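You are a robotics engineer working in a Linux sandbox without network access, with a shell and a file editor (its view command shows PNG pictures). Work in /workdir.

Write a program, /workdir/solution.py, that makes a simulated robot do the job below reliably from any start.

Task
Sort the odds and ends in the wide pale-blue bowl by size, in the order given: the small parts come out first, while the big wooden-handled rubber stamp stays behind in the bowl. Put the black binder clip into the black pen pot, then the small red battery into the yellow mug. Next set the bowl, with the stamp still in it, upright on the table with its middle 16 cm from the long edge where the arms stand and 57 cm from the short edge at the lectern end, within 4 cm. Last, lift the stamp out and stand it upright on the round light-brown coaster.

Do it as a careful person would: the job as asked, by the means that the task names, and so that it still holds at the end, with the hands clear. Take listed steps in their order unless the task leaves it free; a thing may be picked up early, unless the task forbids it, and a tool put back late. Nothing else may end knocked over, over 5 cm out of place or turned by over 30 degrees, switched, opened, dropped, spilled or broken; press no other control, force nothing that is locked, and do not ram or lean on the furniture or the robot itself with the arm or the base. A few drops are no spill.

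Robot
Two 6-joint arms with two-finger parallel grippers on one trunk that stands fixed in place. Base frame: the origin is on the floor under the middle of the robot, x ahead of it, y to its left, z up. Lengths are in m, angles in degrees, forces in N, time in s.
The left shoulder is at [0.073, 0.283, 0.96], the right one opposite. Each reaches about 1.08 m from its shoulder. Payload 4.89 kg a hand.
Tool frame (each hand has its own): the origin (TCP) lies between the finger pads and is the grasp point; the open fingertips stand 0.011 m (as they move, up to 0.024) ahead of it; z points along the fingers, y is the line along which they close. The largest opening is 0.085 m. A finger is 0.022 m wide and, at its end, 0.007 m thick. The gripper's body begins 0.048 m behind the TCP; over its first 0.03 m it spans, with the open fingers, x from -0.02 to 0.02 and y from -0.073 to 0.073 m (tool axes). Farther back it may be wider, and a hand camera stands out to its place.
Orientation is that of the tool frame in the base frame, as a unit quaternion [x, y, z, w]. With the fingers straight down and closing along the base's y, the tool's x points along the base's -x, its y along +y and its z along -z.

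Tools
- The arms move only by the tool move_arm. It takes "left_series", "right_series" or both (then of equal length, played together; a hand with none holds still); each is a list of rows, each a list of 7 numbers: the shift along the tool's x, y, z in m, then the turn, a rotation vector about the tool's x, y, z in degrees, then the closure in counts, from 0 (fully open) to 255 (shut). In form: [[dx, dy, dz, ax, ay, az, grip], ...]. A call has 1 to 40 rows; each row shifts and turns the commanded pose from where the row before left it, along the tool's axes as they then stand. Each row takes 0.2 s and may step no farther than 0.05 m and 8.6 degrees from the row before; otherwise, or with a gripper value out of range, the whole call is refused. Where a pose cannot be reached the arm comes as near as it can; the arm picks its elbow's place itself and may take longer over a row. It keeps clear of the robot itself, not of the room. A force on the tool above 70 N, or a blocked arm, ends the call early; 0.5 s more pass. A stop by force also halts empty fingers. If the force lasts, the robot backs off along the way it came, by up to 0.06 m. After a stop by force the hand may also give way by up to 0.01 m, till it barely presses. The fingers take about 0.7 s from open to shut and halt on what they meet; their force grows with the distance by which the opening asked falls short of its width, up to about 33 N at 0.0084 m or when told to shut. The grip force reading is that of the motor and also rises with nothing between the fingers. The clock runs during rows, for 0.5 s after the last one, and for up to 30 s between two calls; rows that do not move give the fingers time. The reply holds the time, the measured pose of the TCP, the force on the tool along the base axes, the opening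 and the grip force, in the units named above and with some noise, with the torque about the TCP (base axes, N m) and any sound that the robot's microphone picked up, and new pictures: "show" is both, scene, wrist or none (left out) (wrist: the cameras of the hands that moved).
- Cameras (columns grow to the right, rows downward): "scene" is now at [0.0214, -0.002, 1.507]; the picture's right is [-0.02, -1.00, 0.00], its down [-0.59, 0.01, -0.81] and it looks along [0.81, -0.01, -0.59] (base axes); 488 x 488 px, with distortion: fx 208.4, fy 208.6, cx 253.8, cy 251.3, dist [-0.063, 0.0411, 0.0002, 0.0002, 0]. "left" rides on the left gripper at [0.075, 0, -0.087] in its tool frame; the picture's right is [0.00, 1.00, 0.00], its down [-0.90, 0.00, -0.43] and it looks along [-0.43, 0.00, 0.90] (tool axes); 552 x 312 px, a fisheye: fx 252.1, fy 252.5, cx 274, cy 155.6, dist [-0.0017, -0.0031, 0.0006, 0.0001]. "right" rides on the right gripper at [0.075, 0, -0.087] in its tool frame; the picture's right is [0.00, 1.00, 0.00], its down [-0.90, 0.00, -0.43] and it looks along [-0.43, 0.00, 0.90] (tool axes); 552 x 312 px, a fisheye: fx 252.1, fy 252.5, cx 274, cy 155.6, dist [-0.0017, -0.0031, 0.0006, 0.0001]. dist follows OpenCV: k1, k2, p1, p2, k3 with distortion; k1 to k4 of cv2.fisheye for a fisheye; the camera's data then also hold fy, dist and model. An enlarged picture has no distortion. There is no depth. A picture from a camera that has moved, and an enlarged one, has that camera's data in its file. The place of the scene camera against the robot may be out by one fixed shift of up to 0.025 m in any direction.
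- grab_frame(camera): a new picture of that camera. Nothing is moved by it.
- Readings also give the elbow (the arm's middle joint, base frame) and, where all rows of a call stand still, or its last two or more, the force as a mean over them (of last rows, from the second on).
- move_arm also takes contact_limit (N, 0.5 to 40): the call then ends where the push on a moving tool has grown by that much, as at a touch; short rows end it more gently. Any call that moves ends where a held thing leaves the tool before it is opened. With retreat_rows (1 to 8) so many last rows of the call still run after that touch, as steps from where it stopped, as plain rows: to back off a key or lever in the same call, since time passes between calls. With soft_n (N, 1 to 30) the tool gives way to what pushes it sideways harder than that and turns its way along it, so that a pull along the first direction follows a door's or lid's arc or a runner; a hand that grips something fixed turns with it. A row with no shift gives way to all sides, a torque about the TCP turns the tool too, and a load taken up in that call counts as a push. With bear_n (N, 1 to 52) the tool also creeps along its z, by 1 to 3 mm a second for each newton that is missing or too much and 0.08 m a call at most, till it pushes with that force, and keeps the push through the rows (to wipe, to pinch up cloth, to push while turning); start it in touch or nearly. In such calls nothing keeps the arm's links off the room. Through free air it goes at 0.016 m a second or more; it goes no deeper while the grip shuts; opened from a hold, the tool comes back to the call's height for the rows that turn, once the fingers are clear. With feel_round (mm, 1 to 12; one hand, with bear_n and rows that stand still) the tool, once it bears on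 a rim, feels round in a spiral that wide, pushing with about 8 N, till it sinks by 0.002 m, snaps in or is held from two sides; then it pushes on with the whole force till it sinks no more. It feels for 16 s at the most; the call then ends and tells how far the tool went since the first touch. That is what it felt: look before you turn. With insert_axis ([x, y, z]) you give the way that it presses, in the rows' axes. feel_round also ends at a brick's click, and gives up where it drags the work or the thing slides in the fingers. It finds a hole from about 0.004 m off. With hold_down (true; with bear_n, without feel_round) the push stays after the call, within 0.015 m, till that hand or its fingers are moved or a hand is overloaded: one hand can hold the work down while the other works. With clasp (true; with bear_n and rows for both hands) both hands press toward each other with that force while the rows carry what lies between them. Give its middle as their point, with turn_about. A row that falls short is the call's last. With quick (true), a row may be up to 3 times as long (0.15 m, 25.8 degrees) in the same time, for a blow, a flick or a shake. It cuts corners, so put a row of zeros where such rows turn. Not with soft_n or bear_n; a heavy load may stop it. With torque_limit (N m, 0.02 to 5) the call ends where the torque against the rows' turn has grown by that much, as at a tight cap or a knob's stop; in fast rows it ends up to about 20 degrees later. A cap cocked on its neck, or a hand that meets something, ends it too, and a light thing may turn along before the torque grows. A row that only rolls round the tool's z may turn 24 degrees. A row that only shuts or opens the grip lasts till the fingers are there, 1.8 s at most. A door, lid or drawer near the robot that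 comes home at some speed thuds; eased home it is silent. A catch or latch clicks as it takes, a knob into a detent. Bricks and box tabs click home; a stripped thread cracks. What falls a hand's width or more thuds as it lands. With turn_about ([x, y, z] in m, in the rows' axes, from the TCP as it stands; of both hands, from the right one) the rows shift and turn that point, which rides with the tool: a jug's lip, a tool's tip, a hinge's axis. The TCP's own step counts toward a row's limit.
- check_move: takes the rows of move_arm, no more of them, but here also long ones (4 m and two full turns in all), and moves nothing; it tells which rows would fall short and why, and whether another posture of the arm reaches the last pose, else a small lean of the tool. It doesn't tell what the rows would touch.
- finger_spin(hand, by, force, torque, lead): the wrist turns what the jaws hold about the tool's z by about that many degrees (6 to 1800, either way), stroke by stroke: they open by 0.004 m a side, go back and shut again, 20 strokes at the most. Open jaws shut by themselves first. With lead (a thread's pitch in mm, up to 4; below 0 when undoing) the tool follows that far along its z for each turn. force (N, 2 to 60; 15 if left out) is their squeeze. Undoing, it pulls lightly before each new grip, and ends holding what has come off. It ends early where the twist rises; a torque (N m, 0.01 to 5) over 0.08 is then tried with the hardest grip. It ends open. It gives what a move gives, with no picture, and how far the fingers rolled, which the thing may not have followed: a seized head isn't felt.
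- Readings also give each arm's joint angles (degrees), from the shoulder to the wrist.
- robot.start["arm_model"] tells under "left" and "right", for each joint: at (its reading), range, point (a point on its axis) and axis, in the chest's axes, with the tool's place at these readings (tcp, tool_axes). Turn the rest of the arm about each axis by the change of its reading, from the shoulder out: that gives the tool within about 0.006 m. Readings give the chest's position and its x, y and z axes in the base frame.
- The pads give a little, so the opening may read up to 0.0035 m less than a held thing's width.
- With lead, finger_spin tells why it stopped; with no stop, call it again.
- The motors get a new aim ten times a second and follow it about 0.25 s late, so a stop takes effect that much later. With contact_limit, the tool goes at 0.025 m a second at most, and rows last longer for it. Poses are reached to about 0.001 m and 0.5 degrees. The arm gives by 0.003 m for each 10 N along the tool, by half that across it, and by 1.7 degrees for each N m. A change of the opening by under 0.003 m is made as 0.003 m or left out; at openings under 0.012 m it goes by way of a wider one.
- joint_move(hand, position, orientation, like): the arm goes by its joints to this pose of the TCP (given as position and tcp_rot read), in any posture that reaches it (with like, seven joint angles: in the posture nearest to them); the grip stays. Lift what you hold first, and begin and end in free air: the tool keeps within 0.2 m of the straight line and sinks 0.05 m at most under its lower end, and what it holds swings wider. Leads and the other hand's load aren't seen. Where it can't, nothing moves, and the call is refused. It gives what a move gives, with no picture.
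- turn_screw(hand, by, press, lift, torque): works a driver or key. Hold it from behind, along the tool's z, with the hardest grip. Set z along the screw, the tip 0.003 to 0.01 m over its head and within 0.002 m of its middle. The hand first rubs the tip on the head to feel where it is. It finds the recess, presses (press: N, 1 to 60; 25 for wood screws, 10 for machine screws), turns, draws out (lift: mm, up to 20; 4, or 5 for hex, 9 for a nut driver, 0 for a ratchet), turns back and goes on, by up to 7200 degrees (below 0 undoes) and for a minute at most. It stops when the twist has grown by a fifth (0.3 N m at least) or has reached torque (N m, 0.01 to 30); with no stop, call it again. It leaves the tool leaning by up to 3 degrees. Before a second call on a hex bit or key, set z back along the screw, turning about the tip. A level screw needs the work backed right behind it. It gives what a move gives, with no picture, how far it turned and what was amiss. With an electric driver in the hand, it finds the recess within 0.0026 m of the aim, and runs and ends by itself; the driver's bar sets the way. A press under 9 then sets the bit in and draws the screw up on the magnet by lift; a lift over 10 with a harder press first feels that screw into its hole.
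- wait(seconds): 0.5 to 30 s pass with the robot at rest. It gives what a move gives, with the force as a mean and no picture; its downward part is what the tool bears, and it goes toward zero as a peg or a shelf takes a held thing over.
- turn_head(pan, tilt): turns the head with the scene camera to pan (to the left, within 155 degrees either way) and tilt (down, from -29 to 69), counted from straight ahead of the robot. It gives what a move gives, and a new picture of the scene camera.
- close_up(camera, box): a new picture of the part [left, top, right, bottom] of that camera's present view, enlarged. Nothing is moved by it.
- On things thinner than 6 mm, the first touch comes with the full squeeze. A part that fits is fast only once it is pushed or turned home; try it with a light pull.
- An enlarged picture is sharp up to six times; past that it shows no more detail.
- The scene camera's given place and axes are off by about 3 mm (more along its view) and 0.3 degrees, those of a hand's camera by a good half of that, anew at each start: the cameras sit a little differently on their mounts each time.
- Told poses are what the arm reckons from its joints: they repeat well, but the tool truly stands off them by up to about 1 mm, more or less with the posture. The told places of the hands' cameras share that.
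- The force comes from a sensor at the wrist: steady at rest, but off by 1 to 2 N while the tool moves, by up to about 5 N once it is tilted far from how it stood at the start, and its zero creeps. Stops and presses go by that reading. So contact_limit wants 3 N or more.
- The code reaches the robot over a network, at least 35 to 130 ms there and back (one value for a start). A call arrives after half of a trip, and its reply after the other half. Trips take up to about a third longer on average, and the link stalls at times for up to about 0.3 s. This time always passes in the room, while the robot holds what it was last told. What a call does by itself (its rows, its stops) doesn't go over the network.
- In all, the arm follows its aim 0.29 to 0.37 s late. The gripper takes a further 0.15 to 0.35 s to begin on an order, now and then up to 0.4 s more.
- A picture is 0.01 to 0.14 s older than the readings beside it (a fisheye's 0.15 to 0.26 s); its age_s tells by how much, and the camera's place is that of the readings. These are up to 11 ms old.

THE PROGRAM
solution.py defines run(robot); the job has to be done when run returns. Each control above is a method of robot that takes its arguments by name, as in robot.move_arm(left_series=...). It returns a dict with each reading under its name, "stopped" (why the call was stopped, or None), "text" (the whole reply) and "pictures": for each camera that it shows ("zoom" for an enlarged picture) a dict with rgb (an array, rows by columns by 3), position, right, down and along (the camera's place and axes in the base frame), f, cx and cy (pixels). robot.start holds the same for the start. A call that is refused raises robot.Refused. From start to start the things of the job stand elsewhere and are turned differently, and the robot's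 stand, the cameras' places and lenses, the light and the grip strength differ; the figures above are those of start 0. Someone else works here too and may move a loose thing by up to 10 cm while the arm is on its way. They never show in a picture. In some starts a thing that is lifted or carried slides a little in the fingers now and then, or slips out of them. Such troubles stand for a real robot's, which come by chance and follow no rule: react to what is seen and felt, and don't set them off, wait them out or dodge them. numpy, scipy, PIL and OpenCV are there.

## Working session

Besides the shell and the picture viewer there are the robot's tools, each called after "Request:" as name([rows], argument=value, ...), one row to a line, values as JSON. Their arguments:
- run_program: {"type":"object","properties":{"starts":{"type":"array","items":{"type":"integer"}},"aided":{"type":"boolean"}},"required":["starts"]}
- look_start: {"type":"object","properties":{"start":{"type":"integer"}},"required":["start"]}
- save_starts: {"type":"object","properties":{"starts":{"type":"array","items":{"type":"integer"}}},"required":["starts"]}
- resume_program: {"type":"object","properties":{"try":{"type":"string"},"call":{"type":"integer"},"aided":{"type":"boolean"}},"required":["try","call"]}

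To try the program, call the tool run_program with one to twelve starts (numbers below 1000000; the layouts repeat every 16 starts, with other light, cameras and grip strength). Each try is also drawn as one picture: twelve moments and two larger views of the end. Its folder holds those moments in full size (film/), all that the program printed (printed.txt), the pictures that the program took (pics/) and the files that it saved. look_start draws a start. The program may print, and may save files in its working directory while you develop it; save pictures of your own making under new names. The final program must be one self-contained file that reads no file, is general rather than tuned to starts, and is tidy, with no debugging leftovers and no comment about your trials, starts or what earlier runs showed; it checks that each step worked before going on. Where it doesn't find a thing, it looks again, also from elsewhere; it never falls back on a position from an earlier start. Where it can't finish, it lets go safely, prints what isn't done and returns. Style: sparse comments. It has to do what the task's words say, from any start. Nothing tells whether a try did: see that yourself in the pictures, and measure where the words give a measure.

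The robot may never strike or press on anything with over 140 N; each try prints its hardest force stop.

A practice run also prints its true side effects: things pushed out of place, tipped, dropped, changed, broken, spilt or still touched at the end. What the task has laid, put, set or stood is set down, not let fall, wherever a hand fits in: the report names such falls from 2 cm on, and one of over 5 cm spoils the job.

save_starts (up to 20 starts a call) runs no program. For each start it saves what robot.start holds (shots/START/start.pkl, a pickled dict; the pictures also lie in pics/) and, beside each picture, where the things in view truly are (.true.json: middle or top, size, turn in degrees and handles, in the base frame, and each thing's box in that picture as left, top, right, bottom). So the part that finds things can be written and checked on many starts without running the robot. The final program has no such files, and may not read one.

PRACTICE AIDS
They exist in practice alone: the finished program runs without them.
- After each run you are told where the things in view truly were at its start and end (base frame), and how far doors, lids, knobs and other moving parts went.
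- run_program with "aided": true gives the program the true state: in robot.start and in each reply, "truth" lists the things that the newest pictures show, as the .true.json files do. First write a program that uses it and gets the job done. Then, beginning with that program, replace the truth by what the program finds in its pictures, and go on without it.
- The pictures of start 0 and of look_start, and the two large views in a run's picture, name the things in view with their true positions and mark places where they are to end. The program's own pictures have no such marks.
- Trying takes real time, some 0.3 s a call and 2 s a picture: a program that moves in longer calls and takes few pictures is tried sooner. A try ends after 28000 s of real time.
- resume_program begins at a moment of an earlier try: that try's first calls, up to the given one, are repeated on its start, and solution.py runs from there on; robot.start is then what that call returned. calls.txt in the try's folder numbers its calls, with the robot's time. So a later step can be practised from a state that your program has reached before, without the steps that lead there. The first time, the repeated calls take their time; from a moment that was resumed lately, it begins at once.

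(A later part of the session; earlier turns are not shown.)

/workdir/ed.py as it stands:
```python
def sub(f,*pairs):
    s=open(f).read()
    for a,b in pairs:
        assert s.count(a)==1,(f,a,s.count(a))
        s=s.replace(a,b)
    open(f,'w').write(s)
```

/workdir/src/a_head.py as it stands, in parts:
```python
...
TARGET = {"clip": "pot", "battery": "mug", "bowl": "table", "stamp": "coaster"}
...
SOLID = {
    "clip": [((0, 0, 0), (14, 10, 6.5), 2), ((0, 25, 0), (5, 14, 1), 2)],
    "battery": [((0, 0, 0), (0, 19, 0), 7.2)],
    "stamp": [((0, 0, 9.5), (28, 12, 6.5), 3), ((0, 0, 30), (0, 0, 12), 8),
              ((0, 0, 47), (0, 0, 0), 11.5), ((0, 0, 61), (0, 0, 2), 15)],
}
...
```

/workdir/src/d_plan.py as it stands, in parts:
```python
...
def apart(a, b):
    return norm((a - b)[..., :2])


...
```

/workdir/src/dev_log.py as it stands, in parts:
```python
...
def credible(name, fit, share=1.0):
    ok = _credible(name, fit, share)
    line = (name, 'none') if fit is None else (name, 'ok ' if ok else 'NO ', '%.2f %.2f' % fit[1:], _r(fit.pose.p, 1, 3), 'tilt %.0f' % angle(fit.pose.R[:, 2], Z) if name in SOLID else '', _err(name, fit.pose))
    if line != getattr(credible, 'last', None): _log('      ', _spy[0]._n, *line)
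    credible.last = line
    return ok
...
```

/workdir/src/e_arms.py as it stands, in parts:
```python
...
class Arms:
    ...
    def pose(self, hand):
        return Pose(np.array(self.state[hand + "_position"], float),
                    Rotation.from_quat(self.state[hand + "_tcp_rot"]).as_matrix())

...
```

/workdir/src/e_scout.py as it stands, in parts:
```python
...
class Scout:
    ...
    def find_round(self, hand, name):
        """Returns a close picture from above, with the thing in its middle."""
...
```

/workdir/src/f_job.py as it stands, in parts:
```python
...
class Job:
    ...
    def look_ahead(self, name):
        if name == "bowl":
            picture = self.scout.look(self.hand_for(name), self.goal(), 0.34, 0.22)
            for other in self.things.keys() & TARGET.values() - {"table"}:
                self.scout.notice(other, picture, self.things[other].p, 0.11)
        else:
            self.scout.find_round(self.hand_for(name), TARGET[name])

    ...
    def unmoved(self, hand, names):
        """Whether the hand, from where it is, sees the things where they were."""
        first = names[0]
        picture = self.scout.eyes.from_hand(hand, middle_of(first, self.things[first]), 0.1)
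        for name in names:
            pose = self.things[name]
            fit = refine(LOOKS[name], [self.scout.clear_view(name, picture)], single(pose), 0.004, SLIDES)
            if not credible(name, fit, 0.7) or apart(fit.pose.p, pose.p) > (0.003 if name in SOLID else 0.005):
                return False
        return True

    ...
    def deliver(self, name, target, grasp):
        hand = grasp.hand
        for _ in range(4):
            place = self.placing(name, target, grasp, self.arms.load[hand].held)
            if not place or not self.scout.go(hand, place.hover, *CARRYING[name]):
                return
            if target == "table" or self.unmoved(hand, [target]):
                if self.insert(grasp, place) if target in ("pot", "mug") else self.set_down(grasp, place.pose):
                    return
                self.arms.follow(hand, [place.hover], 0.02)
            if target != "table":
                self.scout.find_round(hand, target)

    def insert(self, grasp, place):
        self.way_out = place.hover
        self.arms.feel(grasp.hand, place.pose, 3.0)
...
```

```bash
cd /workdir && cat src/d_plan* src/dev_log* build.sh sm.py show.py vis.py data.py
```

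```text
# ---------------------------------------------------------------- planning

Grasp = namedtuple("Grasp", "score hand pose hover gap width")
Place = namedtuple("Place", "score pose hover")
CAMERA_AT = np.array([0.075, 0, -0.087])
RELEASE = 0.0045
HEADROOM = 0.16  # where nothing is known, what is this high above the table passes over glasses and the like


def without(things, *names):
    return {name: pose for name, pose in things.items() if name not in names}


def apart(a, b):
    return norm((a - b)[..., :2])


def floor_under(things, p):
    floor = np.full(p.shape[:-1], TABLE_Z)
    for name in things.keys() & ROUND.keys():
        floor = np.where(apart(p, things[name].p) < ROUND[name].radius, TABLE_Z + ROUND[name].floor, floor)
    return floor


def nearer_hand(p):
    return "left" if p[1] > -0.02 else "right"


def reach_cost(hand, poses):
    """Infinite out of reach; otherwise grows near the limits and where the wrist hangs low."""
    slack = posture(hand, poses).slack
    cost = 40 * np.maximum(0.025 - slack, 0) + 25 * np.maximum(HEADROOM + 0.01 - wrist_height(hand, poses), 0)
    return np.where(slack > 0, cost, np.inf)


def plan_view(hand, now, things, target, distance, balls, unlike=(), reverse=False):
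    """A pose from which the hand's camera looks down on the target, from another side than along the unlike sights."""
    tilt, toward, spin, raised = grid([0, 10, 20, 30, 42, 55], range(0, 360, 30), range(0, 360, 20), [2, 12, 24])
    keep = (tilt > 0) | (toward == 0)
    tilt, toward, spin, raised = tilt[keep], toward[keep], spin[keep], raised[keep]
    sight = leaning(tilt, toward)
    R = swing(-Z, sight) @ turn(Z, spin) @ DOWN @ turn(Y, raised)
    best, least = None, np.inf
    for farther in (0, 0.04, 0.09, 0.16):
        poses = Pose(target - sight * (distance + farther) - R @ CAMERA_AT, R)
        cost = reach_cost(hand, poses) + tilt / 12 + 22 * farther + np.abs(raised - 12) / 40
        cost += np.abs(posture(hand, poses).roll - posture(hand, now).roll) / 250 + angle(R[..., 2], -Z) / 60
        for other in unlike:
            cost += np.maximum(30 - angle(sight, other), 0) / 3
        if reverse:
            cost += 3 * (1 + R[..., 0] @ now.R[:, 0])
        cost += 40 * np.maximum(TABLE_Z + HEADROOM - lowest(poses, balls[::5]), 0)
        order = np.argsort(cost)[:120]
        some = pick_out(poses, order)
        clear = (clearance(some, balls, things) > 0.02) & (lowest(some, balls) > TABLE_Z + 0.11)
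        for i in order[clear & np.isfinite(cost[order])][:1]:
            if cost[i] < least:
                best, least = pick_out(poses, i), cost[i]
    return best


def pinches(name, pose):
    """Ways to pinch a thing: (width, points between the pads, directions of the fingers, closing axes, costs)."""
    R = pose.R
    if name == "bowl":
        shape, (around,) = ROUND[name], grid(range(0, 360, 10))
        slope = np.degrees(np.arctan2(shape.radius - shape.foot, shape.height))
        z = leaning(np.full_like(around, slope), around) @ R.T
        rim = apply(pose, heading(around) * (shape.radius + shape.inner) / 2 + shape.height * Z)
        return [(0.005, rim + 0.029 * z, z, heading(around) @ R.T, 0 * around)]
    if name == "stamp":
        lean, toward = grid([0, 15, 25, 35, 42, 50, 58, 66], range(0, 360, 15))
        z, y = leaning(lean, toward) @ R.T, heading(toward + 90) @ R.T
        return [(0.030, apply(pose, np.tile(KNOB, (len(z), 1))), z, y, 2 * np.abs(y[:, 2]))]
    if name == "battery":
        level = unit(np.cross(R[:, 1], Z)) if abs(R[2, 1]) < 0.9 else None
        across = [level] if level is not None else heading(np.arange(0, 180, 20.0))
        faces = [(0.0143, y, R[:, 1], np.arange(-22, 23, 2.0) if level is not None else [0]) for y in across]
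    else:
        faces = [(0.032, R[:, 0], R[:, 1], np.arange(-6, 9, 2.0)), (0.017, R[:, 2], R[:, 1], np.arange(-8, 1, 2.0))]
    found = []
    for width, y, along, offsets in faces:
        if abs(y[2]) < 0.75:
            pitch, roll, offset = grid(range(-36, 37, 4), range(-16, 17, 4), offsets)
            z0 = unit(-Z + y * y[2])
            z = (turn(y, pitch) @ turn(np.cross(y, z0), roll) @ z0)
            cost = np.abs(pitch) / 60 + np.abs(roll) / (50 if name == "battery" else 22) + (offset / 20) ** 2
            found.append((width, pose.p + offset[:, None] * MM * along, z, np.tile(y, (len(z), 1)), cost))
    return found


def withdrawn(name, poses, balls):
    """Where the hand stands before it comes to a thing, and after it has left it."""
    z = poses.R[..., 2]
    out = unit(Z - z) if name == "stamp" else -z
    rise = np.maximum(TABLE_Z + 0.105 - lowest(poses, balls), 0.05) / np.maximum(out[..., 2], 0.3)
    return shifted(poses, out * rise[..., None])


def plan_grasps(hand, name, things, count, missed=()):
    """The best grasps, by their clearance on the way in and by the arm's reach, and unlike those that missed."""
    target, others, grasps = things[name], without(things, name), []
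    floor = TABLE_Z if name == "bowl" else floor_under(others, target.p)
    for width, middle, z, y, cost in pinches(name, target):
        gap = width + {"bowl": 0.02, "stamp": 0.02}.get(name, 0.011)
        balls = hand_balls(gap)
        middle, cost = np.vstack([middle, middle]), np.tile(cost, 2)
        R = frame(np.vstack([z, z]), np.vstack([y, -y]))
        z = R[..., 2]
        poses = Pose(middle - z * (tip_depth(width) - (0.024 if name == "stamp" else 0.009)), R)
        sunk = floor + 0.002 + tip_depth(width) - tip_depth(gap) - lowest(poses, balls)
        back = np.maximum(sunk, 0) / np.maximum(-z[:, 2], 0.1)
        poses = shifted(poses, -z * back[:, None])
        hover = withdrawn(name, poses, balls)
        cost = cost + reach_cost(hand, poses) + reach_cost(hand, hover) + 150 * np.maximum(back - 0.004, 0)
        cost += np.abs(posture(hand, poses).roll) / 500
        for other in missed:
            cost += 2 * (norm(poses.p - other.p) < 0.006) * (angle(z, other.R[:, 2]) < 10)
        ok = np.flatnonzero(np.isfinite(cost) & (back < (0.017 if name == "stamp" else 0.0085)) & (z[:, 2] < -0.3))
        wanted = 0.012 if name in ("bowl", "stamp") else 0.007
        room = np.minimum(clearance(pick_out(poses, ok), balls, others), wanted)
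        value = room / wanted * 7 - cost[ok]
        order = np.argsort(-value)[:max(150, 3 * count)]
        ok, room = ok[order], room[order]
        for k in (0.1, 0.25, 0.45, 0.7, 1):
            way = shifted(pick_out(poses, ok), k * (hover.p - poses.p)[ok])
            room = np.minimum(room, clearance(way, balls, others))
        if name in SOLID:
            room = np.minimum(room, wanted + clearance(pick_out(poses, ok), balls, {name: target}) - 0.001)
        room = np.minimum(room, wrist_clearance(hand, pick_out(poses, ok), others) - 0.01)
        grasps += [Grasp(r / wanted * 7 - cost[i], hand, pick_out(poses, i), pick_out(hover, i), gap, width)
                   for i, r in zip(ok, room) if r > -0.002]
    return sorted(grasps, key=lambda g: -g.score)[:count]


def plan_insertion(hand, now, name, held, width, things, vessel):
    """The pose that takes the held thing deepest into a vessel too narrow for the whole hand."""
    shape, at = ROUND[vessel], things[vessel].p
    balls = with_load(width + RELEASE, name, held)
    load = thing_balls(name)
    lean, toward, yaw = grid([0, 8, 16, 24, 32, 42], range(0, 360, 30), range(0, 360, 20))
    keep = (lean > 0) | (toward == 0)
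    R = swing(-Z, leaning(lean[keep], toward[keep])) @ turn(Z, yaw[keep]) @ DOWN
    rough = Pose(at + shape.height * Z - 0.02 * R[..., 2], R)
    R = R[posture(hand, rough).slack > -0.02]
    if not len(R):
        return None
    points = balls[:, :3] @ np.swapaxes(R, 1, 2)
    low = points[:, -len(load):, :2]
    middle = (low.min(1) + low.max(1)) / 2
    tips = R[:, :2, 2] * 0.005
    best = None
    for share in (0, 0.35, 0.7, 1):
        centre = middle + share * (tips - middle)
        outward = norm(points[..., :2] - centre[:, None]) + balls[:, 3] - (shape.inner - 0.003)
        spare = -outward[:, -len(load):].max(1)
        bulge = np.sqrt(np.maximum((balls[:, 3] + 0.003) ** 2 - np.maximum(balls[:, 3] + 0.003 - outward, 0) ** 2, 0))
        height = np.where(outward > 0, shape.height + bulge - points[..., 2], 0).max(1)
        bottom = (points[..., 2] - balls[:, 3]).min(1)
        height = np.maximum(height, shape.floor + 0.003 - bottom)
        poses = Pose(at + np.column_stack([-centre, height]), R)
        hover = shifted(poses, np.maximum(shape.height + 0.025 - height - bottom, 0)[:, None] * Z)
        fall = compose(poses, held).p[:, 2] - at[2] - shape.floor
        cost = 100 * fall + reach_cost(hand, poses) + reach_cost(hand, hover) + angle(R[..., 2], -Z) / 60
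        cost += np.abs(posture(hand, poses).roll - posture(hand, now).roll) / 300 + 600 * np.maximum(0.002 - spare, 0)
        order = np.argsort(cost)[:40]
        some = pick_out(poses, order)
        others = without(things, vessel, name)
        clear = np.minimum(clearance(some, balls, others), wrist_clearance(hand, some, others)) > 0.008
        for i in order[clear & np.isfinite(cost[order]) & (spare[order] > -0.002)][:1]:
            if best is None or -cost[i] > best.score:
                best = Place(-cost[i], pick_out(poses, i), pick_out(hover, i))
    return best


def plan_setting(hand, name, held, gap, things, wanted, costs, rise):
    """The best of the wanted poses (with their costs) for setting the held thing down."""
    poses = compose(wanted, inverse(held))
    hover = shifted(poses, rise * Z)
    cost = costs + reach_cost(hand, poses) + reach_cost(hand, hover)
    order = np.argsort(cost)[:80]
    order = order[np.isfinite(cost[order])]
    if not len(order):
        return None
    others = without(things, name, *(["coaster"] if name == "stamp" else []), *(["stamp"] if name == "bowl" else []))
    some, balls = pick_out(poses, order), with_load(gap, name, held)
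    room = np.minimum(clearance(some, balls, others), clearance(pick_out(hover, order), balls, others))
    room = np.minimum(room, wrist_clearance(hand, some, others) - 0.01)
    room = np.minimum(room, lowest(some, hand_balls(gap)) - TABLE_Z + 0.004)
    value = np.where(room > 0.004, 200 * np.minimum(room, 0.02) - cost[order], -np.inf)
    i = order[np.argmax(value)]
    return Place(value.max(), pick_out(poses, i), pick_out(hover, i)) if np.isfinite(value.max()) else None


def within_reach(hand, pose):
    base = np.array([0.06, 0.42 * SIDE[hand], pose.p[2]])
    for _ in range(30):
        if posture(hand, pose).slack > 0.003:
            break
        pose = shifted(pose, 0.005 * unit(base - pose.p))
    return pose


def plan_route(hand, start, goal, balls, things, heights, margin=0.015):
    """Corners of a way up, across and down, at the first of these heights that is clear."""
    best = None
    ends = min(clearance(start, balls, things), clearance(goal, balls, things))
    for height in heights:
        for swerve in (0, 0.06, -0.06, 0.12, -0.12):
            corners = [start, goal]
            if swerve:
                half = pick_out(between(hand, start, goal, [0.5]), 0)
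                corners.insert(1, shifted(half, swerve * unit(np.cross(Z, goal.p - start.p))))
            raised = [within_reach(hand, shifted(c, max(TABLE_Z + height - lowest(c, balls), 0) * Z)) for c in corners]
            corners = [start, *raised, goal]
            way = route(hand, corners, 0.012, 6)
            room = min(clearance(way, balls, things).min(), wrist_clearance(hand, way, things).min(),
                       lowest(way, balls).min() - TABLE_Z + 0.01)
            if posture(hand, way).slack.min() < -0.004:
                room -= 0.1
            if room > min(margin, ends - 0.002):
                return corners
            if best is None or room > best[0]:
                best = room, corners
    return best[1]
import pickle as _pickle, time as _time, builtins as _b
_out = []
def _log(*a):
    if not _out: _out.append(open('out.txt', 'w'))
    _b.print(*a, file=_out[0], flush=True)
def _r(v, k=1e3, n=1): return np.round(np.asarray(v, float) * k, n).tolist()
class _Spy:
    def __init__(self, robot):
        self._r = robot; self.Refused = robot.Refused; self.start = robot.start; self._n = 0; self.tag = ''; self.t = 0
        self._f = open('log.pkl', 'wb'); self.truth = {}; self.job = None; self._keep('start', {}, robot.start)
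    def _keep(self, name, kw, r):
        short = {'binder clip':'clip','pen pot':'pot','rechargeable cell':'battery','rinsing bowl':'bowl','rubber stamp':'stamp','water glass':'glass','meeting table':'table'}
        self.t = r.get('t', self.t)
        for t in r.get('truth') or []:
            n = short.get(t['name'], t['name'])
            if 'centre' in t and n in self.truth and np.linalg.norm(np.subtract(self.truth[n]['centre'], t['centre'])) > .003:
                _log('   ~ truth', n, self.truth[n]['centre'], '->', t['centre'], t.get('yaw'), t.get('tilt'), 'call', self._n)
            self.truth[n] = t
        if r.get('stopped'): _log('   ~ stopped', self._n, r['stopped'][:110])
        for l in r.get('text', '').split('\n'):
            if 'sound' in l or 'heard' in l or 'out of reach' in l: _log('   ~', self._n, l[:160])
        _pickle.dump(dict(n=self._n, call=name, kw=kw, tag=self.tag, reply={k: v for k, v in r.items() if k != 'pictures'},
                          pics={c: {k: v for k, v in p.items() if k != 'rgb'} | {'png': cv2.imencode('.png', p['rgb'])[1]} for c, p in (r.get('pictures') or {}).items()},
                          truth=dict(self.truth), things={k: tuple(v) for k, v in self.job.things.items()} if self.job else {},
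                          error=dict(self.job.scout.eyes.error) if self.job else {}), self._f); self._f.flush()
    def __getattr__(self, name):
        def call(**kw):
            r = getattr(self._r, name)(**kw); self._n += 1; self._keep(name, kw, r); return r
        return call
_spy = []
def _err(name, pose):
    t = _spy[0].truth.get(name)
    if not t: return ''
    if name == 'table': return 'rel top %s yaw %.1f' % (_r((pose.p - t['top'])[:2]), np.degrees(np.arctan2(pose.R[1, 0], pose.R[0, 0])))
    c = np.array(t['centre']); p = apply(pose, np.array([{'clip': [0, .0145, 0], 'stamp': [0, 0, .0385]}.get(name, [0, 0, 0.])]))[0]
    if name == 'mug': c = c - .0185 * heading(t['yaw'])
    return 'err %s' % _r((p - c)[:3 if name in SOLID else 2])
_credible = credible
def credible(name, fit, share=1.0):
    ok = _credible(name, fit, share)
    line = (name, 'none') if fit is None else (name, 'ok ' if ok else 'NO ', '%.2f %.2f' % fit[1:], _r(fit.pose.p, 1, 3), 'tilt %.0f' % angle(fit.pose.R[:, 2], Z) if name in SOLID else '', _err(name, fit.pose))
    if line != getattr(credible, 'last', None): _log('      ', _spy[0]._n, *line)
    credible.last = line
    return ok
def _wrap(cls, name, show=lambda r: ''):
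    f = getattr(cls, name)
    def g(self, *a, **k):
        text = name + ' ' + ' '.join(x for x in a if isinstance(x, str)); old = _spy[0].tag; _spy[0].tag = text
        _log('%5.1f #%d' % (_spy[0].t, _spy[0]._n), text); t0 = _time.process_time()
        try: r = f(self, *a, **k)
        except Exception as e:
            _log('   !!', text, type(e).__name__, e if isinstance(e, Stuck) else ''); raise
        finally: _spy[0].tag = old
        s = show(r) if show(r) else ''
        if s: _log('    ->', text, s, 'cpu %.1f' % (_time.process_time() - t0))
        return r
    setattr(cls, name, g)
for _n in ('find_table', 'find_round', 'look_into_bowl', 'look_into', 'look_at', 'survey'): _wrap(Scout, _n)
for _n in ('take', 'deliver', 'back_off', 'look_ahead', 'fell'): _wrap(Job, _n)
for _n in ('unmoved', 'insert', 'set_down'): _wrap(Job, _n, lambda r: '' if r else 'FALSE')
_wrap(Job, 'choose', lambda g: 'NONE' if g is None else '%s score %.1f at %s z %s w %.3f' % (g.hand, g.score, _r(g.pose.p, 1, 3), _r(g.pose.R[:, 2], 1, 2), g.width))
_cal = Eyes.calibrate
def _calibrate(self, hand, *a):
    _cal(self, hand, *a); _log('    calibrated', hand, None if self.error[hand] is None else _r(self.error[hand]))
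Eyes.calibrate = _calibrate
_shut = Arms.shut
def _shut2(self, hand, width):
    _shut(self, hand, width); _log('    shut', self.gap(hand))
Arms.shut = _shut2
_init = Job.__init__
def _init2(self, robot):
    _init(self, robot); robot.job = self
Job.__init__ = _init2
_run = run
def run(robot):
    _spy[:] = [_Spy(robot)]; _out.clear(); t0 = _time.process_time()
    try: _run(_spy[0])
    finally: _log('end t', _spy[0].t, 'calls', _spy[0]._n, 'cpu %.0f' % (_time.process_time() - t0))
#!/bin/bash
cd /workdir; out=solution.py; : > $out; first=1
for f in a_head b_geom c_vision c_match d_plan e_arms e_eyes e_scout f_job "$@"; do
  [ -z "$first" ] && printf '\n\n' >> $out; first=; cat src/$f.py >> $out; done
python -c "import ast;ast.parse(open('solution.py').read())"; wc -l $out
import sys,glob,re
for d in sorted(glob.glob(f'runs/{sys.argv[1]}*'),key=lambda d:int(d.split('start')[1])):
    print('==',d)
    pat=sys.argv[2] if len(sys.argv)>2 else r'!!|NONE|FALSE|stopped|^end|calibrated|~ \d'
    for l in open(d+'/out.txt'):
        if re.search(pat,l): print('  ',l.strip()[:170])
# show.py run cols width [call numbers]: the pictures with the world model as it stood after each
from vis import *
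import sys
L=load(glob.glob(f'runs/{sys.argv[1]}*')[0]); want=[int(a) for a in sys.argv[4:]]; ims=[]
for r in L[1:]:
    if r['call']=='close_up' and (not want or r['n'] in want):
        P=picture(L,r); nxt=next((q for q in L[r['n']+1:] if q['call']!='close_up'),L[-1]); cam=r['kw']['camera']
        e=nxt['error'].get(cam)
        if e is not None: P.position+=armpose(next(q for q in L[:r['n']+1][::-1] if cam+'_position' in q['reply']),cam).R@e
        im=draw(P,{k:Pose(*v) for k,v in nxt['things'].items()},k=1)
        cv2.putText(im,f"{r['n']} {r['tag']}",(3,22),0,.7,(0,255,255),2); ims.append(im)
mont(ims,'v/m.png',int(sys.argv[2]),int(sys.argv[3]))
import time
from data import *
from mont import mont
for f in ['a_head','b_geom','c_vision','c_match','d_plan']: exec(open(f'/workdir/src/{f}.py').read())
from tplan import things_of
np.set_printoptions(precision=1,suppress=True,linewidth=160)
def armpose(rec,hand): 
    r=rec['reply']; return Pose(np.array(r[hand+'_position']),Rotation.from_quat(r[hand+'_tcp_rot']).as_matrix())
def picture(L,rec):
    cam=rec['kw']['camera']; hid=()
    if cam!='scene':
        for q in L[:rec['n']+1][::-1]:
            if cam+'_position' in q['reply']: break
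        b=hand_balls(q['reply'][cam+'_finger_gap']); b=b[b[:,0]<.05]; hid=np.column_stack([apply(armpose(q,cam),b[:,:3]),b[:,3]])
    return Picture(pic(rec),hid)
def draw(P,things,im=None,k=2,col=(0,255,0)):
    if im is None: im=cv2.resize((P.rgb*(.6+.4*P.free[...,None]))[...,::-1].astype(np.uint8),None,fx=k,fy=k,interpolation=cv2.INTER_CUBIC)
    for n,pose in things.items():
        l=LOOKS[n].lines; v=(P.position-pose.p)@pose.R-l.at; a,b=dot(v,l.left)>0,dot(v,l.right)>0
        vis=np.choose(l.kind,[a!=b,a|b,a&b,a|True])
        for u in P.project(apply(pose,l.at[vis])): cv2.circle(im,tuple(int(x) for x in ((u+.5)*k-.5)*8),8,col,-1,cv2.LINE_AA,3)
    return im
def edgeim(P):
    m=np.clip(norm(P.edges),0,1); return (np.dstack([m,m,m])*255).astype(np.uint8)
import pickle,glob,cv2,numpy as np
def load(run):
    out=[]
    with open(f'{run}/log.pkl','rb') as f:
        while True:
            try: out.append(pickle.load(f))
            except EOFError: break
    return out
def pic(rec,c=None):
    p=dict(rec['pics'][c] if c else list(rec['pics'].values())[0]); p['rgb']=cv2.imdecode(p.pop('png'),1); return p
RUNS=sorted(glob.glob('/workdir/runs/00[678]_start*'),key=lambda r:int(r.split('start')[1]))
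def tagged(L,tag): return [r for r in L[1:] if r['pics'] and r['tag']==tag and r['call'] in('close_up','grab_frame','turn_head')]
```

```bash
cd /workdir && python show.py 010_start0 3 500 27 33 36 49 51 43 && ls v
```

```text
a.png
m.png
ov0.png
ov1.png
ov2.png
ov3.png
p00.png
p01.png
p02.png
p03.png
p04.png
p05.png
p06.png
p07.png
p08.png
p09.png
p10.png
p11.png
p12.png
p13.png
p14.png
p15.png
```

View /workdir/v/m.png

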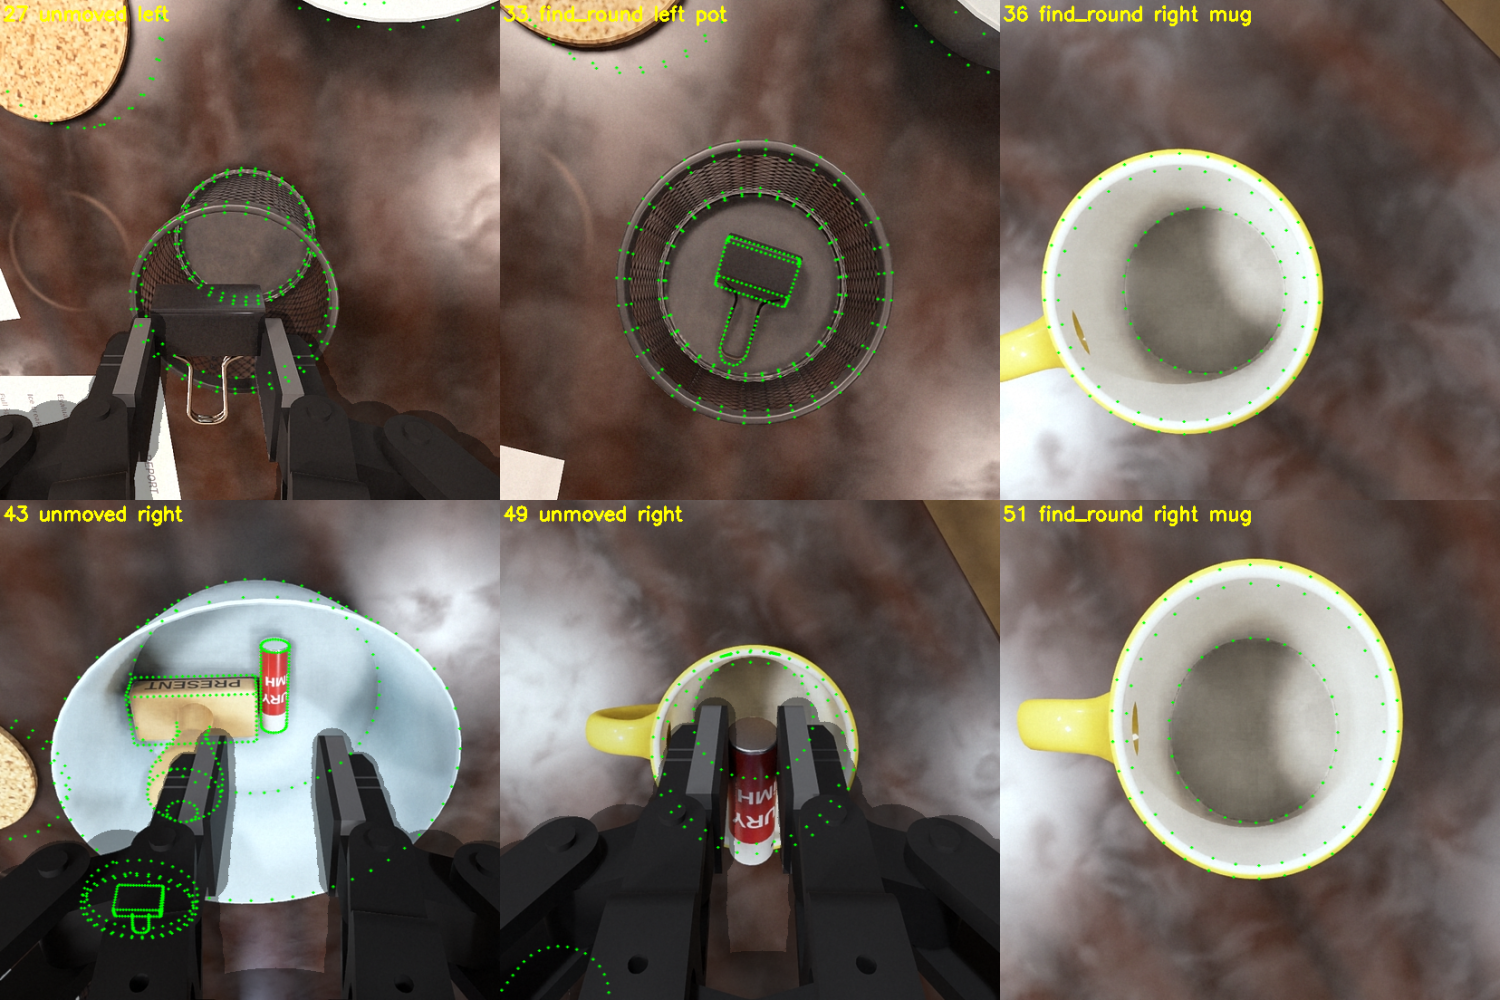

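```bash
cd /workdir && cat > /tmp/e1.py <<'EOF'
from ed import sub
sub('src/f_job.py',
('for other in self.things.keys() & TARGET.values() - {"table"}:','for other in self.things.keys() & set(TARGET.values()):'),
('''            if not credible(name, fit, 0.7) or apart(fit.pose.p, pose.p) > (0.003 if name in SOLID else 0.005):
                return False
''','''            there = credible(name, fit, 0.7) if name in SOLID else fit.outline > 0.32
            if not there or apart(fit.pose.p, pose.p) > (0.003 if name in SOLID else 0.005):
                return False
'''),
('''        hand = grasp.hand
        for _ in range(4):
            place''','''        hand, sure = grasp.hand, target == "table"
        for _ in range(4):
            place'''),
('if target == "table" or self.unmoved(hand, [target]):','if sure or self.unmoved(hand, [target]):'),
('''            if target != "table":
                self.scout.find_round(hand, target)
''','''            if target != "table":
                before = self.things[target]
                self.scout.find_round(hand, target)
                sure = apart(self.things[target].p, before.p) < 0.004
'''))
EOF
cat ed.py; PYTHONPATH=. python /tmp/e1.py && ./build.sh dev_log; grep -n "unmoved\|mug\|bowl ok" runs/010_start4/out.txt | tail -30
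```

```text
def sub(f,*pairs):
    s=open(f).read()
    for a,b in pairs:
        assert s.count(a)==1,(f,a,s.count(a))
        s=s.replace(a,b)
    open(f,'w').write(s)
1467 solution.py
136:176.9 #84 find_round right mug
138:       86 mug ok  0.43 0.97 [0.657, -0.103, 0.75]  err [-0.9, 0.7]
140:181.6 #87 unmoved right
141:       88 mug NO  0.50 0.32 [0.658, -0.103, 0.75]  err [-0.1, 0.1]
142:    -> unmoved right FALSE cpu 0.1
143:181.6 #88 find_round right mug
145:       90 mug ok  0.43 0.97 [0.657, -0.103, 0.75]  err [-1.1, 0.7]
147:186.6 #91 unmoved right
148:       92 mug NO  0.52 0.30 [0.658, -0.103, 0.75]  err [0.2, 0.3]
149:    -> unmoved right FALSE cpu 0.1
150:186.6 #92 find_round right mug
152:       94 mug ok  0.42 0.97 [0.657, -0.103, 0.75]  err [-0.9, 0.7]
160:       101 bowl ok  0.57 1.00 [0.8, 0.051, 0.75]  err [-0.1, 1.2]
161:       103 bowl ok  0.51 1.00 [0.8, 0.051, 0.75]  err [-0.3, 1.3]
164:205.9 #103 choose battery mug
165:    -> choose battery mug right score 5.2 at [0.793, 0.011, 0.782] z [-0.07, 0.07, -1.0] w 0.014 cpu 1.2
167:212.9 #105 unmoved right
168:       106 bowl ok  0.54 1.00 [0.8, 0.052, 0.75]  err [0.1, 2.1]
178:       114 bowl ok  0.58 1.00 [0.8, 0.051, 0.75]  err [-0.3, 1.4]
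179:       116 bowl ok  0.52 1.00 [0.8, 0.051, 0.75]  err [0.0, 1.4]
182:232.8 #116 choose battery mug
183:    -> choose battery mug right score -2.1 at [0.784, 0.014, 0.782] z [-0.1, 0.12, -0.99] w 0.014 cpu 0.8
185:238.8 #118 unmoved right
186:       119 bowl ok  0.46 1.00 [0.8, 0.052, 0.75]  err [-0.2, 1.8]
191:248.8 #122 deliver battery mug
193:251.4 #123 unmoved right
194:       124 mug ok  0.36 0.96 [0.658, -0.102, 0.75]  err [-0.4, 1.3]
200:260.5 #128 look_into right battery mug
201:260.5 #128 find_round right mug
202:       130 mug ok  0.46 0.97 [0.657, -0.103, 0.75]  err [-0.8, 0.6]
```

Request:
run_program(starts=[0,4,11], aided=true)

```text
start 0: the program ran to its end; ended at 253 s after 106 calls; force stops 0; side effects: none; picture: runs/011_start0/film.png
truly, at the start (base frame, m): binder clip middle [0.85, 0.038, 0.762], turned -1.0 degrees; pen pot middle [0.936, 0.173, 0.799], turned -68.0 degrees; rechargeable cell middle [0.841, -0.016, 0.761], turned 0.0 degrees; mug middle [0.743, -0.335, 0.797], turned -32.0 degrees; rinsing bowl middle [0.85, 0.0, 0.783], turned 0.0 degrees; meeting table top [0.94, -0.243, 0.75], turned 0.0 degrees; rubber stamp middle [0.881, -0.005, 0.792], turned 0.0 degrees; coaster middle [1.028, 0.041, 0.753], turned -114.0 degrees; water glass middle [0.71, 0.43, 0.81], turned 0.0 degrees; agenda middle [0.71, 0.582, 0.75], its own corners [[0.612, 0.499, 0.751], [0.821, 0.517, 0.75], [0.808, 0.665, 0.75], [0.599, 0.647, 0.75]], 100% lying open; sugar sachet middle [0.865, 0.525, 0.752], turned -35.0 degrees
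truly, at the end (base frame, m): binder clip middle [0.941, 0.18, 0.762], turned -13.0 degrees; pen pot middle [0.936, 0.173, 0.799], turned -68.0 degrees; rechargeable cell middle [0.72, -0.318, 0.764], turned -36.0 degrees; mug middle [0.743, -0.335, 0.797], turned -32.0 degrees; rinsing bowl middle [0.743, 0.212, 0.783], turned -1.0 degrees; meeting table top [0.94, -0.243, 0.75], turned 0.0 degrees; rubber stamp middle [1.031, 0.041, 0.794], turned -138.0 degrees; coaster middle [1.028, 0.041, 0.753], turned -114.0 degrees; water glass middle [0.71, 0.43, 0.81], turned 0.0 degrees
truly, parts that move: phone stopwatch key slides from 0 (shut) to 1 (open) mm: -0 at the start, -0 to -0 on the way, -0 at the end; speech length dial turns from 0 (shut) to 180 (open) degrees: 0 at the start, 0 to 0 on the way, 0 at the end; timer power switch slides from 0 (shut) to 12 (open) mm: 0 at the start, 0 to 0 on the way, 0 at the end; reset key slides from 0 (shut) to 2 (open) mm: -0 at the start, -0 to -0 on the way, -0 at the end
All done.

start 4: the program ran to its end; ended at 238 s after 106 calls; force stops 0; side effects: none; picture: runs/011_start4/film.png
truly, at the start (base frame, m): binder clip middle [0.8, 0.088, 0.762], turned -1.0 degrees; pen pot middle [0.857, 0.442, 0.799], turned -100.0 degrees; rechargeable cell middle [0.791, 0.034, 0.761], turned 0.0 degrees; mug middle [0.643, -0.114, 0.797], turned -145.0 degrees; rinsing bowl middle [0.8, 0.05, 0.783], turned 0.0 degrees; meeting table top [0.89, -0.192, 0.75], turned 0.0 degrees; rubber stamp middle [0.831, 0.045, 0.792], turned 0.0 degrees; coaster middle [0.99, 0.055, 0.753], turned 0.0 degrees; water glass middle [0.66, 0.48, 0.81], turned 0.0 degrees
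truly, at the end (base frame, m): binder clip middle [0.856, 0.449, 0.762], turned 48.0 degrees; pen pot middle [0.859, 0.443, 0.799], turned -100.0 degrees; mug middle [0.644, -0.115, 0.797], turned -145.0 degrees; rinsing bowl middle [0.684, 0.266, 0.783], turned -3.0 degrees; meeting table top [0.89, -0.192, 0.75], turned 0.0 degrees; rubber stamp middle [0.989, 0.056, 0.794], turned 109.0 degrees; coaster middle [0.99, 0.055, 0.753], turned 0.0 degrees; water glass middle [0.66, 0.48, 0.81], turned 0.0 degrees; agenda middle [0.66, 0.632, 0.75], its own corners [[0.562, 0.549, 0.751], [0.771, 0.567, 0.75], [0.758, 0.715, 0.75], [0.549, 0.697, 0.75]], 100% lying open
truly, parts that move: phone stopwatch key slides from 0 (shut) to 1 (open) mm: -0 at the start, -0 to -0 on the way, -0 at the end; speech length dial turns from 0 (shut) to 180 (open) degrees: 0 at the start, 0 to 0 on the way, 0 at the end; start and stop key slides from 0 (shut) to 2 (open) mm: -0 at the start, -0 to -0 on the way, -0 at the end; reset key slides from 0 (shut) to 2 (open) mm: -0 at the start, -0 to -0 on the way, -0 at the end; timer power switch slides from 0 (shut) to 12 (open) mm: 0 at the start, 0 to 0 on the way, 0 at the end
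All done.

start 11: the program ran to its end; ended at 247 s after 103 calls; force stops 0; side effects: none; picture: runs/011_start11/film.png
truly, at the start (base frame, m): binder clip middle [0.8, 0.088, 0.762], turned -1.0 degrees; pen pot middle [0.864, 0.421, 0.799], turned -22.0 degrees; rechargeable cell middle [0.791, 0.034, 0.761], turned 0.0 degrees; mug middle [0.672, -0.12, 0.797], turned -11.0 degrees; rinsing bowl middle [0.8, 0.05, 0.783], turned 0.0 degrees; meeting table top [0.89, -0.192, 0.75], turned 0.0 degrees; rubber stamp middle [0.831, 0.045, 0.792], turned 0.0 degrees; coaster middle [0.987, 0.114, 0.753], turned 163.0 degrees; water glass middle [0.66, 0.48, 0.81], turned 0.0 degrees; tall glass middle [0.88, -0.2, 0.825], turned 0.0 degrees
truly, at the end (base frame, m): binder clip middle [0.859, 0.421, 0.762], turned 50.0 degrees; pen pot middle [0.864, 0.421, 0.799], turned -22.0 degrees; rechargeable cell middle [0.664, -0.11, 0.764], turned -144.0 degrees; mug middle [0.672, -0.121, 0.797], turned -11.0 degrees; rinsing bowl middle [0.683, 0.264, 0.783], turned 5.0 degrees; meeting table top [0.89, -0.192, 0.75], turned 0.0 degrees; rubber stamp middle [0.987, 0.114, 0.794], turned -32.0 degrees; coaster middle [0.987, 0.114, 0.753], turned 163.0 degrees; water glass middle [0.66, 0.48, 0.81], turned 0.0 degrees; agenda middle [0.66, 0.632, 0.75], its own corners [[0.562, 0.549, 0.751], [0.771, 0.567, 0.75], [0.758, 0.715, 0.75], [0.549, 0.697, 0.75]], 100% lying open
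truly, parts that move: phone stopwatch key slides from 0 (shut) to 1 (open) mm: -0 at the start, -0 to -0 on the way, -0 at the end; speech length dial turns from 0 (shut) to 180 (open) degrees: 0 at the start, 0 to 0 on the way, 0 at the end; start and stop key slides from 0 (shut) to 2 (open) mm: -0 at the start, -0 to -0 on the way, -0 at the end; timer power switch slides from 0 (shut) to 12 (open) mm: 0 at the start, 0 to 0 on the way, 0 at the end
All done.
```

View /workdir/runs/011_start4/film.png

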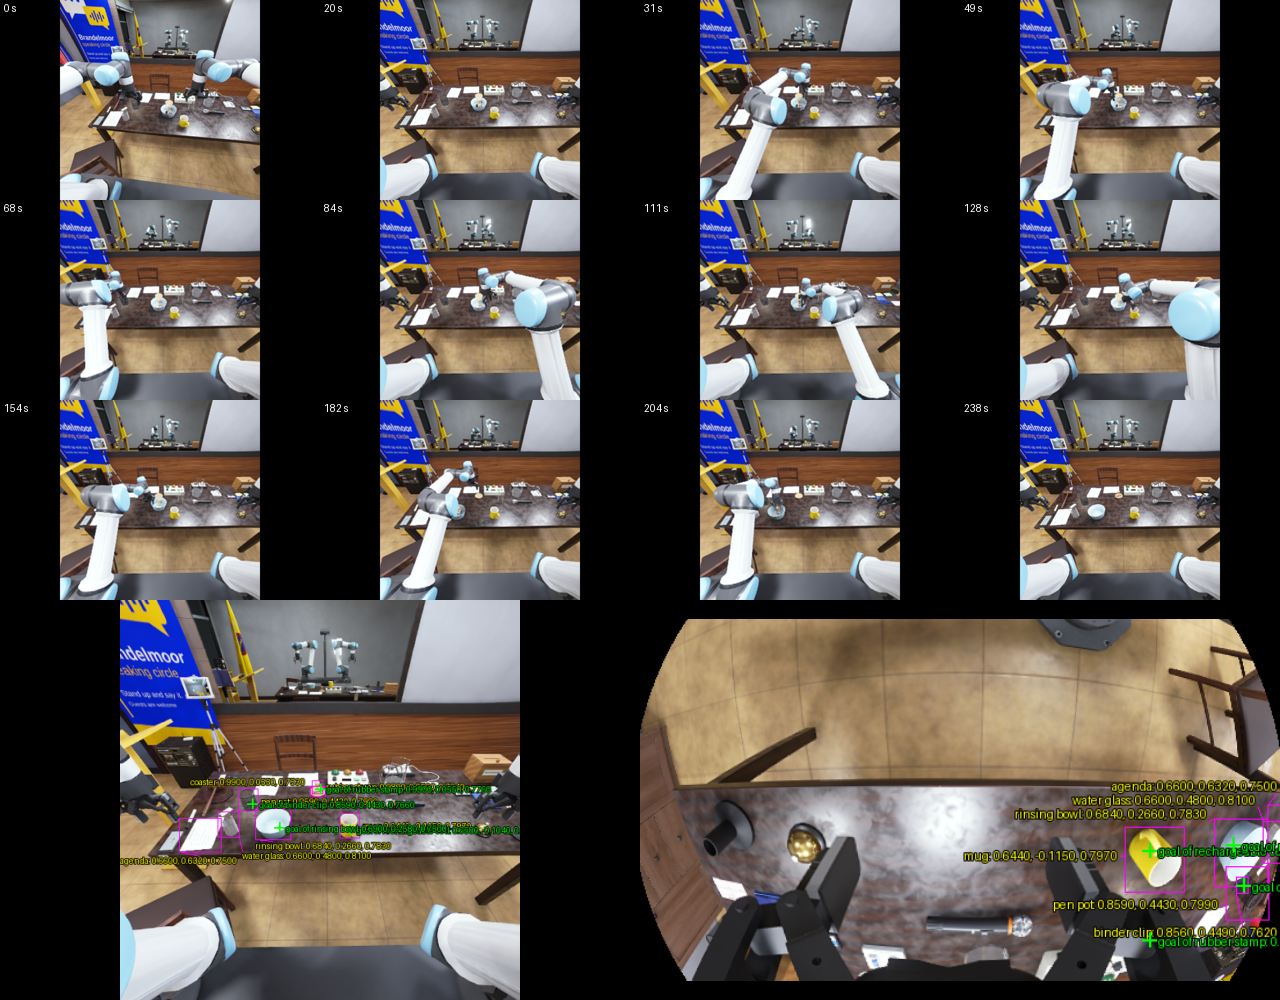

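```bash
cd /workdir && python sm.py 011 && sed -n '24,200p' runs/011_start4/out.txt | cut -c1-150
```

```text
== runs/011_start0
   calibrated left [1.3, -0.4, -1.6]
   calibrated right [1.3, -0.1, -0.3]
   ~ stopped 72 stopped in row 5 (left hand): the force on the tool changed by as much as was asked; the commanded pose now li
   ~ stopped 94 stopped in row 6 (left hand): the force on the tool changed by as much as was asked; the commanded pose now li
   end t 252.9 calls 106 cpu 16
== runs/011_start4
   calibrated left [-0.7, 0.4, 0.7]
   calibrated right [0.0, 2.3, -5.1]
   ~ stopped 70 stopped in row 5 (left hand): the force on the tool changed by as much as was asked; the commanded pose now li
   ~ stopped 93 stopped in row 6 (left hand): the force on the tool changed by as much as was asked; the commanded pose now li
   end t 238.2 calls 106 cpu 17
== runs/011_start11
   calibrated left [0.5, 1.2, 0.5]
   calibrated right [-0.9, -1.6, 0.3]
   ~ stopped 68 stopped in row 5 (left hand): the force on the tool changed by as much as was asked; the commanded pose now li
   ~ stopped 90 stopped in row 6 (left hand): the force on the tool changed by as much as was asked; the commanded pose now li
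   end t 246.6 calls 103 cpu 16
 20.1 #12 find_round left pot
       15 pot ok  0.66 0.99 [0.855, 0.443, 0.75]  err [-1.8, 0.9]
 26.8 #15 look_into_bowl left
 26.8 #15 find_round left bowl
       17 bowl ok  0.58 1.00 [0.798, 0.052, 0.75]  err [-1.9, 2.4]
       19 bowl ok  0.61 1.00 [0.798, 0.052, 0.751]  err [-1.9, 2.1]
       19 bowl ok  0.63 1.00 [0.799, 0.051, 0.75]  err [-1.0, 0.7]
    calibrated left [-0.7, 0.4, 0.7]
       19 bowl ok  0.63 1.00 [0.799, 0.052, 0.75]  err [-1.4, 1.5]
       19 clip ok  0.50 0.97 [0.798, 0.075, 0.762] tilt 0 err [-1.7, 1.7, 0.5]
       19 battery ok  0.55 0.70 [0.79, 0.035, 0.761] tilt 0 err [-1.3, 1.5, 0.2]
       19 stamp ok  0.44 0.95 [0.829, 0.047, 0.754] tilt 0 err [-1.7, 1.7, 0.5]
 37.0 #19 choose clip pot
    -> choose clip pot left score 6.5 at [0.798, 0.084, 0.78] z [0.0, -0.14, -0.99] w 0.032 cpu 1.0
 37.0 #19 take clip
 49.2 #21 unmoved left
       22 clip ok  0.55 1.00 [0.799, 0.075, 0.762] tilt 0 err [-1.0, 1.3, 0.5]
    shut 0.0318
   ~ truth clip [0.8, 0.088, 0.762] -> [0.799, 0.102, 0.859] 0.0 1 call 25
 59.2 #25 deliver clip pot
   ~ truth clip [0.799, 0.102, 0.859] -> [0.853, 0.447, 0.884] 50.0 8 call 26
 62.7 #26 unmoved left
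 62.7 #27 insert 
   ~ truth clip [0.853, 0.447, 0.884] -> [0.855, 0.446, 0.814] 49.0 8 call 28
   ~ truth clip [0.855, 0.446, 0.814] -> [0.856, 0.449, 0.762] 48.0 0 call 29
 68.1 #29 back_off 
 72.2 #31 look_into left clip pot
 72.2 #31 find_round left pot
       33 pot ok  0.71 0.98 [0.858, 0.444, 0.75]  err [-1.3, 1.0]
       33 clip ok  0.63 1.00 [0.865, 0.441, 0.762] tilt 0 err [-1.5, 2.0, 0.5]
 74.5 #33 look_ahead battery
 74.5 #33 find_round right mug
       36 mug ok  0.53 0.97 [0.659, -0.104, 0.75]  err [0.8, -1.1]
 83.5 #36 look_into_bowl right
 83.5 #36 find_round right bowl
       38 bowl ok  0.30 1.00 [0.802, 0.055, 0.75]  err [2.4, 5.3]
       40 bowl ok  0.58 1.00 [0.802, 0.053, 0.745]  err [1.6, 2.8]
       40 bowl ok  0.56 1.00 [0.8, 0.049, 0.745]  err [-0.0, -1.4]
    calibrated right [0.0, 2.3, -5.1]
       40 bowl ok  0.56 1.00 [0.8, 0.051, 0.75]  err [-0.0, 1.0]
       40 battery ok  0.53 0.64 [0.791, 0.036, 0.761] tilt 0 err [-0.1, 1.9, 0.2]
       40 stamp ok  0.39 0.77 [0.831, 0.046, 0.754] tilt 0 err [0.2, 0.9, 0.5]
 93.8 #40 choose battery mug
    -> choose battery mug right score 4.1 at [0.792, 0.011, 0.782] z [-0.07, 0.14, -0.99] w 0.014 cpu 1.0
 93.8 #40 take battery
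103.3 #42 unmoved right
       43 battery ok  0.48 0.70 [0.791, 0.035, 0.761] tilt 0 err [0.3, 0.8, 0.2]
    shut 0.0143
   ~ truth battery [0.792, 0.034, 0.761] -> [0.798, 0.021, 0.86] 0.0 89 call 46
113.2 #46 deliver battery mug
   ~ truth battery [0.798, 0.021, 0.86] -> [0.658, -0.102, 0.888] 27.0 122 call 47
116.1 #47 unmoved right
116.1 #48 insert 
   ~ truth battery [0.658, -0.102, 0.888] -> [0.658, -0.102, 0.802] 28.0 122 call 49
   ~ truth battery [0.658, -0.102, 0.802] -> [0.653, -0.106, 0.764] 31.0 90 call 50
121.8 #50 back_off 
125.8 #52 look_into right battery mug
125.8 #52 find_round right mug
       54 mug ok  0.42 0.97 [0.658, -0.103, 0.75]  err [-1.5, 1.9]
       54 battery ok  0.64 0.80 [0.653, -0.104, 0.764] tilt 0 err [-0.1, 1.7, 0.2]
127.7 #54 look_ahead bowl
       58 mug NO  0.18 0.71 [0.658, -0.108, 0.75]  err [-1.6, -3.3]
       58 pot ok  0.60 1.00 [0.855, 0.444, 0.75]  err [-3.7, 1.1]
       58 coaster NO  0.71 0.15 [0.986, 0.059, 0.75]  err [-3.6, 3.9]
137.7 #58 look_into_bowl left
137.7 #58 find_round left bowl
       60 bowl ok  0.57 1.00 [0.799, 0.051, 0.75]  err [-1.0, 1.4]
       62 bowl ok  0.46 1.00 [0.798, 0.05, 0.75]  err [-1.6, 0.5]
       62 stamp ok  0.40 0.91 [0.83, 0.046, 0.754] tilt 0 err [-1.2, 1.3, 0.5]
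143.6 #62 choose bowl table
    -> choose bowl table left score 7.0 at [0.813, 0.129, 0.801] z [-0.05, -0.26, -0.96] w 0.005 cpu 0.1
143.6 #62 take bowl
149.8 #64 unmoved left
   ~ truth bowl [0.8, 0.05, 0.783] -> [0.796, 0.054, 0.783] -3.0 0 call 67
   ~ truth stamp [0.831, 0.045, 0.792] -> [0.823, 0.046, 0.793] -7.0 0 call 67
    shut 0.0049
   ~ truth bowl [0.796, 0.054, 0.783] -> [0.797, 0.053, 0.813] -4.0 0 call 68
   ~ truth stamp [0.823, 0.046, 0.793] -> [0.824, 0.045, 0.822] -7.0 0 call 68
158.9 #68 deliver bowl table
   ~ truth bowl [0.797, 0.053, 0.813] -> [0.683, 0.266, 0.813] -3.0 0 call 69
   ~ truth stamp [0.824, 0.045, 0.822] -> [0.711, 0.258, 0.823] -6.0 0 call 69
162.9 #69 set_down 
   ~ truth bowl [0.683, 0.266, 0.813] -> [0.685, 0.266, 0.783] -3.0 0 call 70
   ~ truth stamp [0.711, 0.258, 0.823] -> [0.712, 0.258, 0.793] -7.0 0 call 70
   ~ stopped 70 stopped in row 5 (left hand): the force on the tool changed by as much as was asked; the commanded pose now li
166.6 #71 back_off 
170.6 #73 look_into_bowl left
170.6 #73 find_round left bowl
       75 bowl ok  0.54 1.00 [0.683, 0.266, 0.75]  err [-2.4, 0.4]
       77 bowl ok  0.51 1.00 [0.683, 0.267, 0.75]  err [-1.6, 0.6]
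       77 stamp ok  0.46 0.97 [0.71, 0.259, 0.754] tilt 0 err [-1.9, 0.9, 0.5]
175.8 #77 look_ahead stamp
175.8 #77 find_round left coaster
       79 coaster ok  0.90 1.00 [0.988, 0.055, 0.75]  err [-1.8, 0.4]
182.4 #79 look_into_bowl left
182.4 #79 find_round left bowl
       81 bowl ok  0.53 1.00 [0.684, 0.266, 0.75]  err [-1.3, -0.0]
       83 bowl ok  0.51 1.00 [0.683, 0.267, 0.75]  err [-1.9, 0.8]
       83 stamp ok  0.36 0.97 [0.711, 0.259, 0.754] tilt 0 err [-1.3, 1.1, 0.5]
188.7 #83 choose stamp coaster
    -> choose stamp coaster left score 6.9 at [0.711, 0.259, 0.816] z [-0.57, -0.1, -0.82] w 0.030 cpu 1.0
188.7 #83 take stamp
197.5 #85 unmoved left
       86 stamp ok  0.39 1.00 [0.711, 0.259, 0.754] tilt 0 err [-1.1, 1.1, 0.5]
    shut 0.0297
   ~ truth stamp [0.712, 0.26, 0.793] -> [0.713, 0.26, 0.877] -7.0 1 call 89
206.5 #89 deliver stamp coaster
   ~ truth stamp [0.713, 0.26, 0.877] -> [0.989, 0.055, 0.837] 108.0 1 call 90
212.6 #91 unmoved left
212.6 #92 set_down 
   ~ truth stamp [0.989, 0.056, 0.836] -> [0.989, 0.056, 0.795] 109.0 1 call 93
   ~ stopped 93 stopped in row 6 (left hand): the force on the tool changed by as much as was asked; the commanded pose now li
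216.6 #94 back_off 
220.3 #96 find_round left coaster
       98 coaster ok  0.90 1.00 [0.988, 0.056, 0.75]  err [-1.6, 0.5]
222.6 #98 look_at left stamp
       102 stamp ok  0.30 0.97 [0.988, 0.057, 0.756] tilt 0 err [-1.4, 1.2, 0.5]
229.0 #102 find_round left bowl
       104 bowl ok  0.60 1.00 [0.683, 0.266, 0.75]  err [-1.2, 0.3]
end t 238.2 calls 106 cpu 17
```

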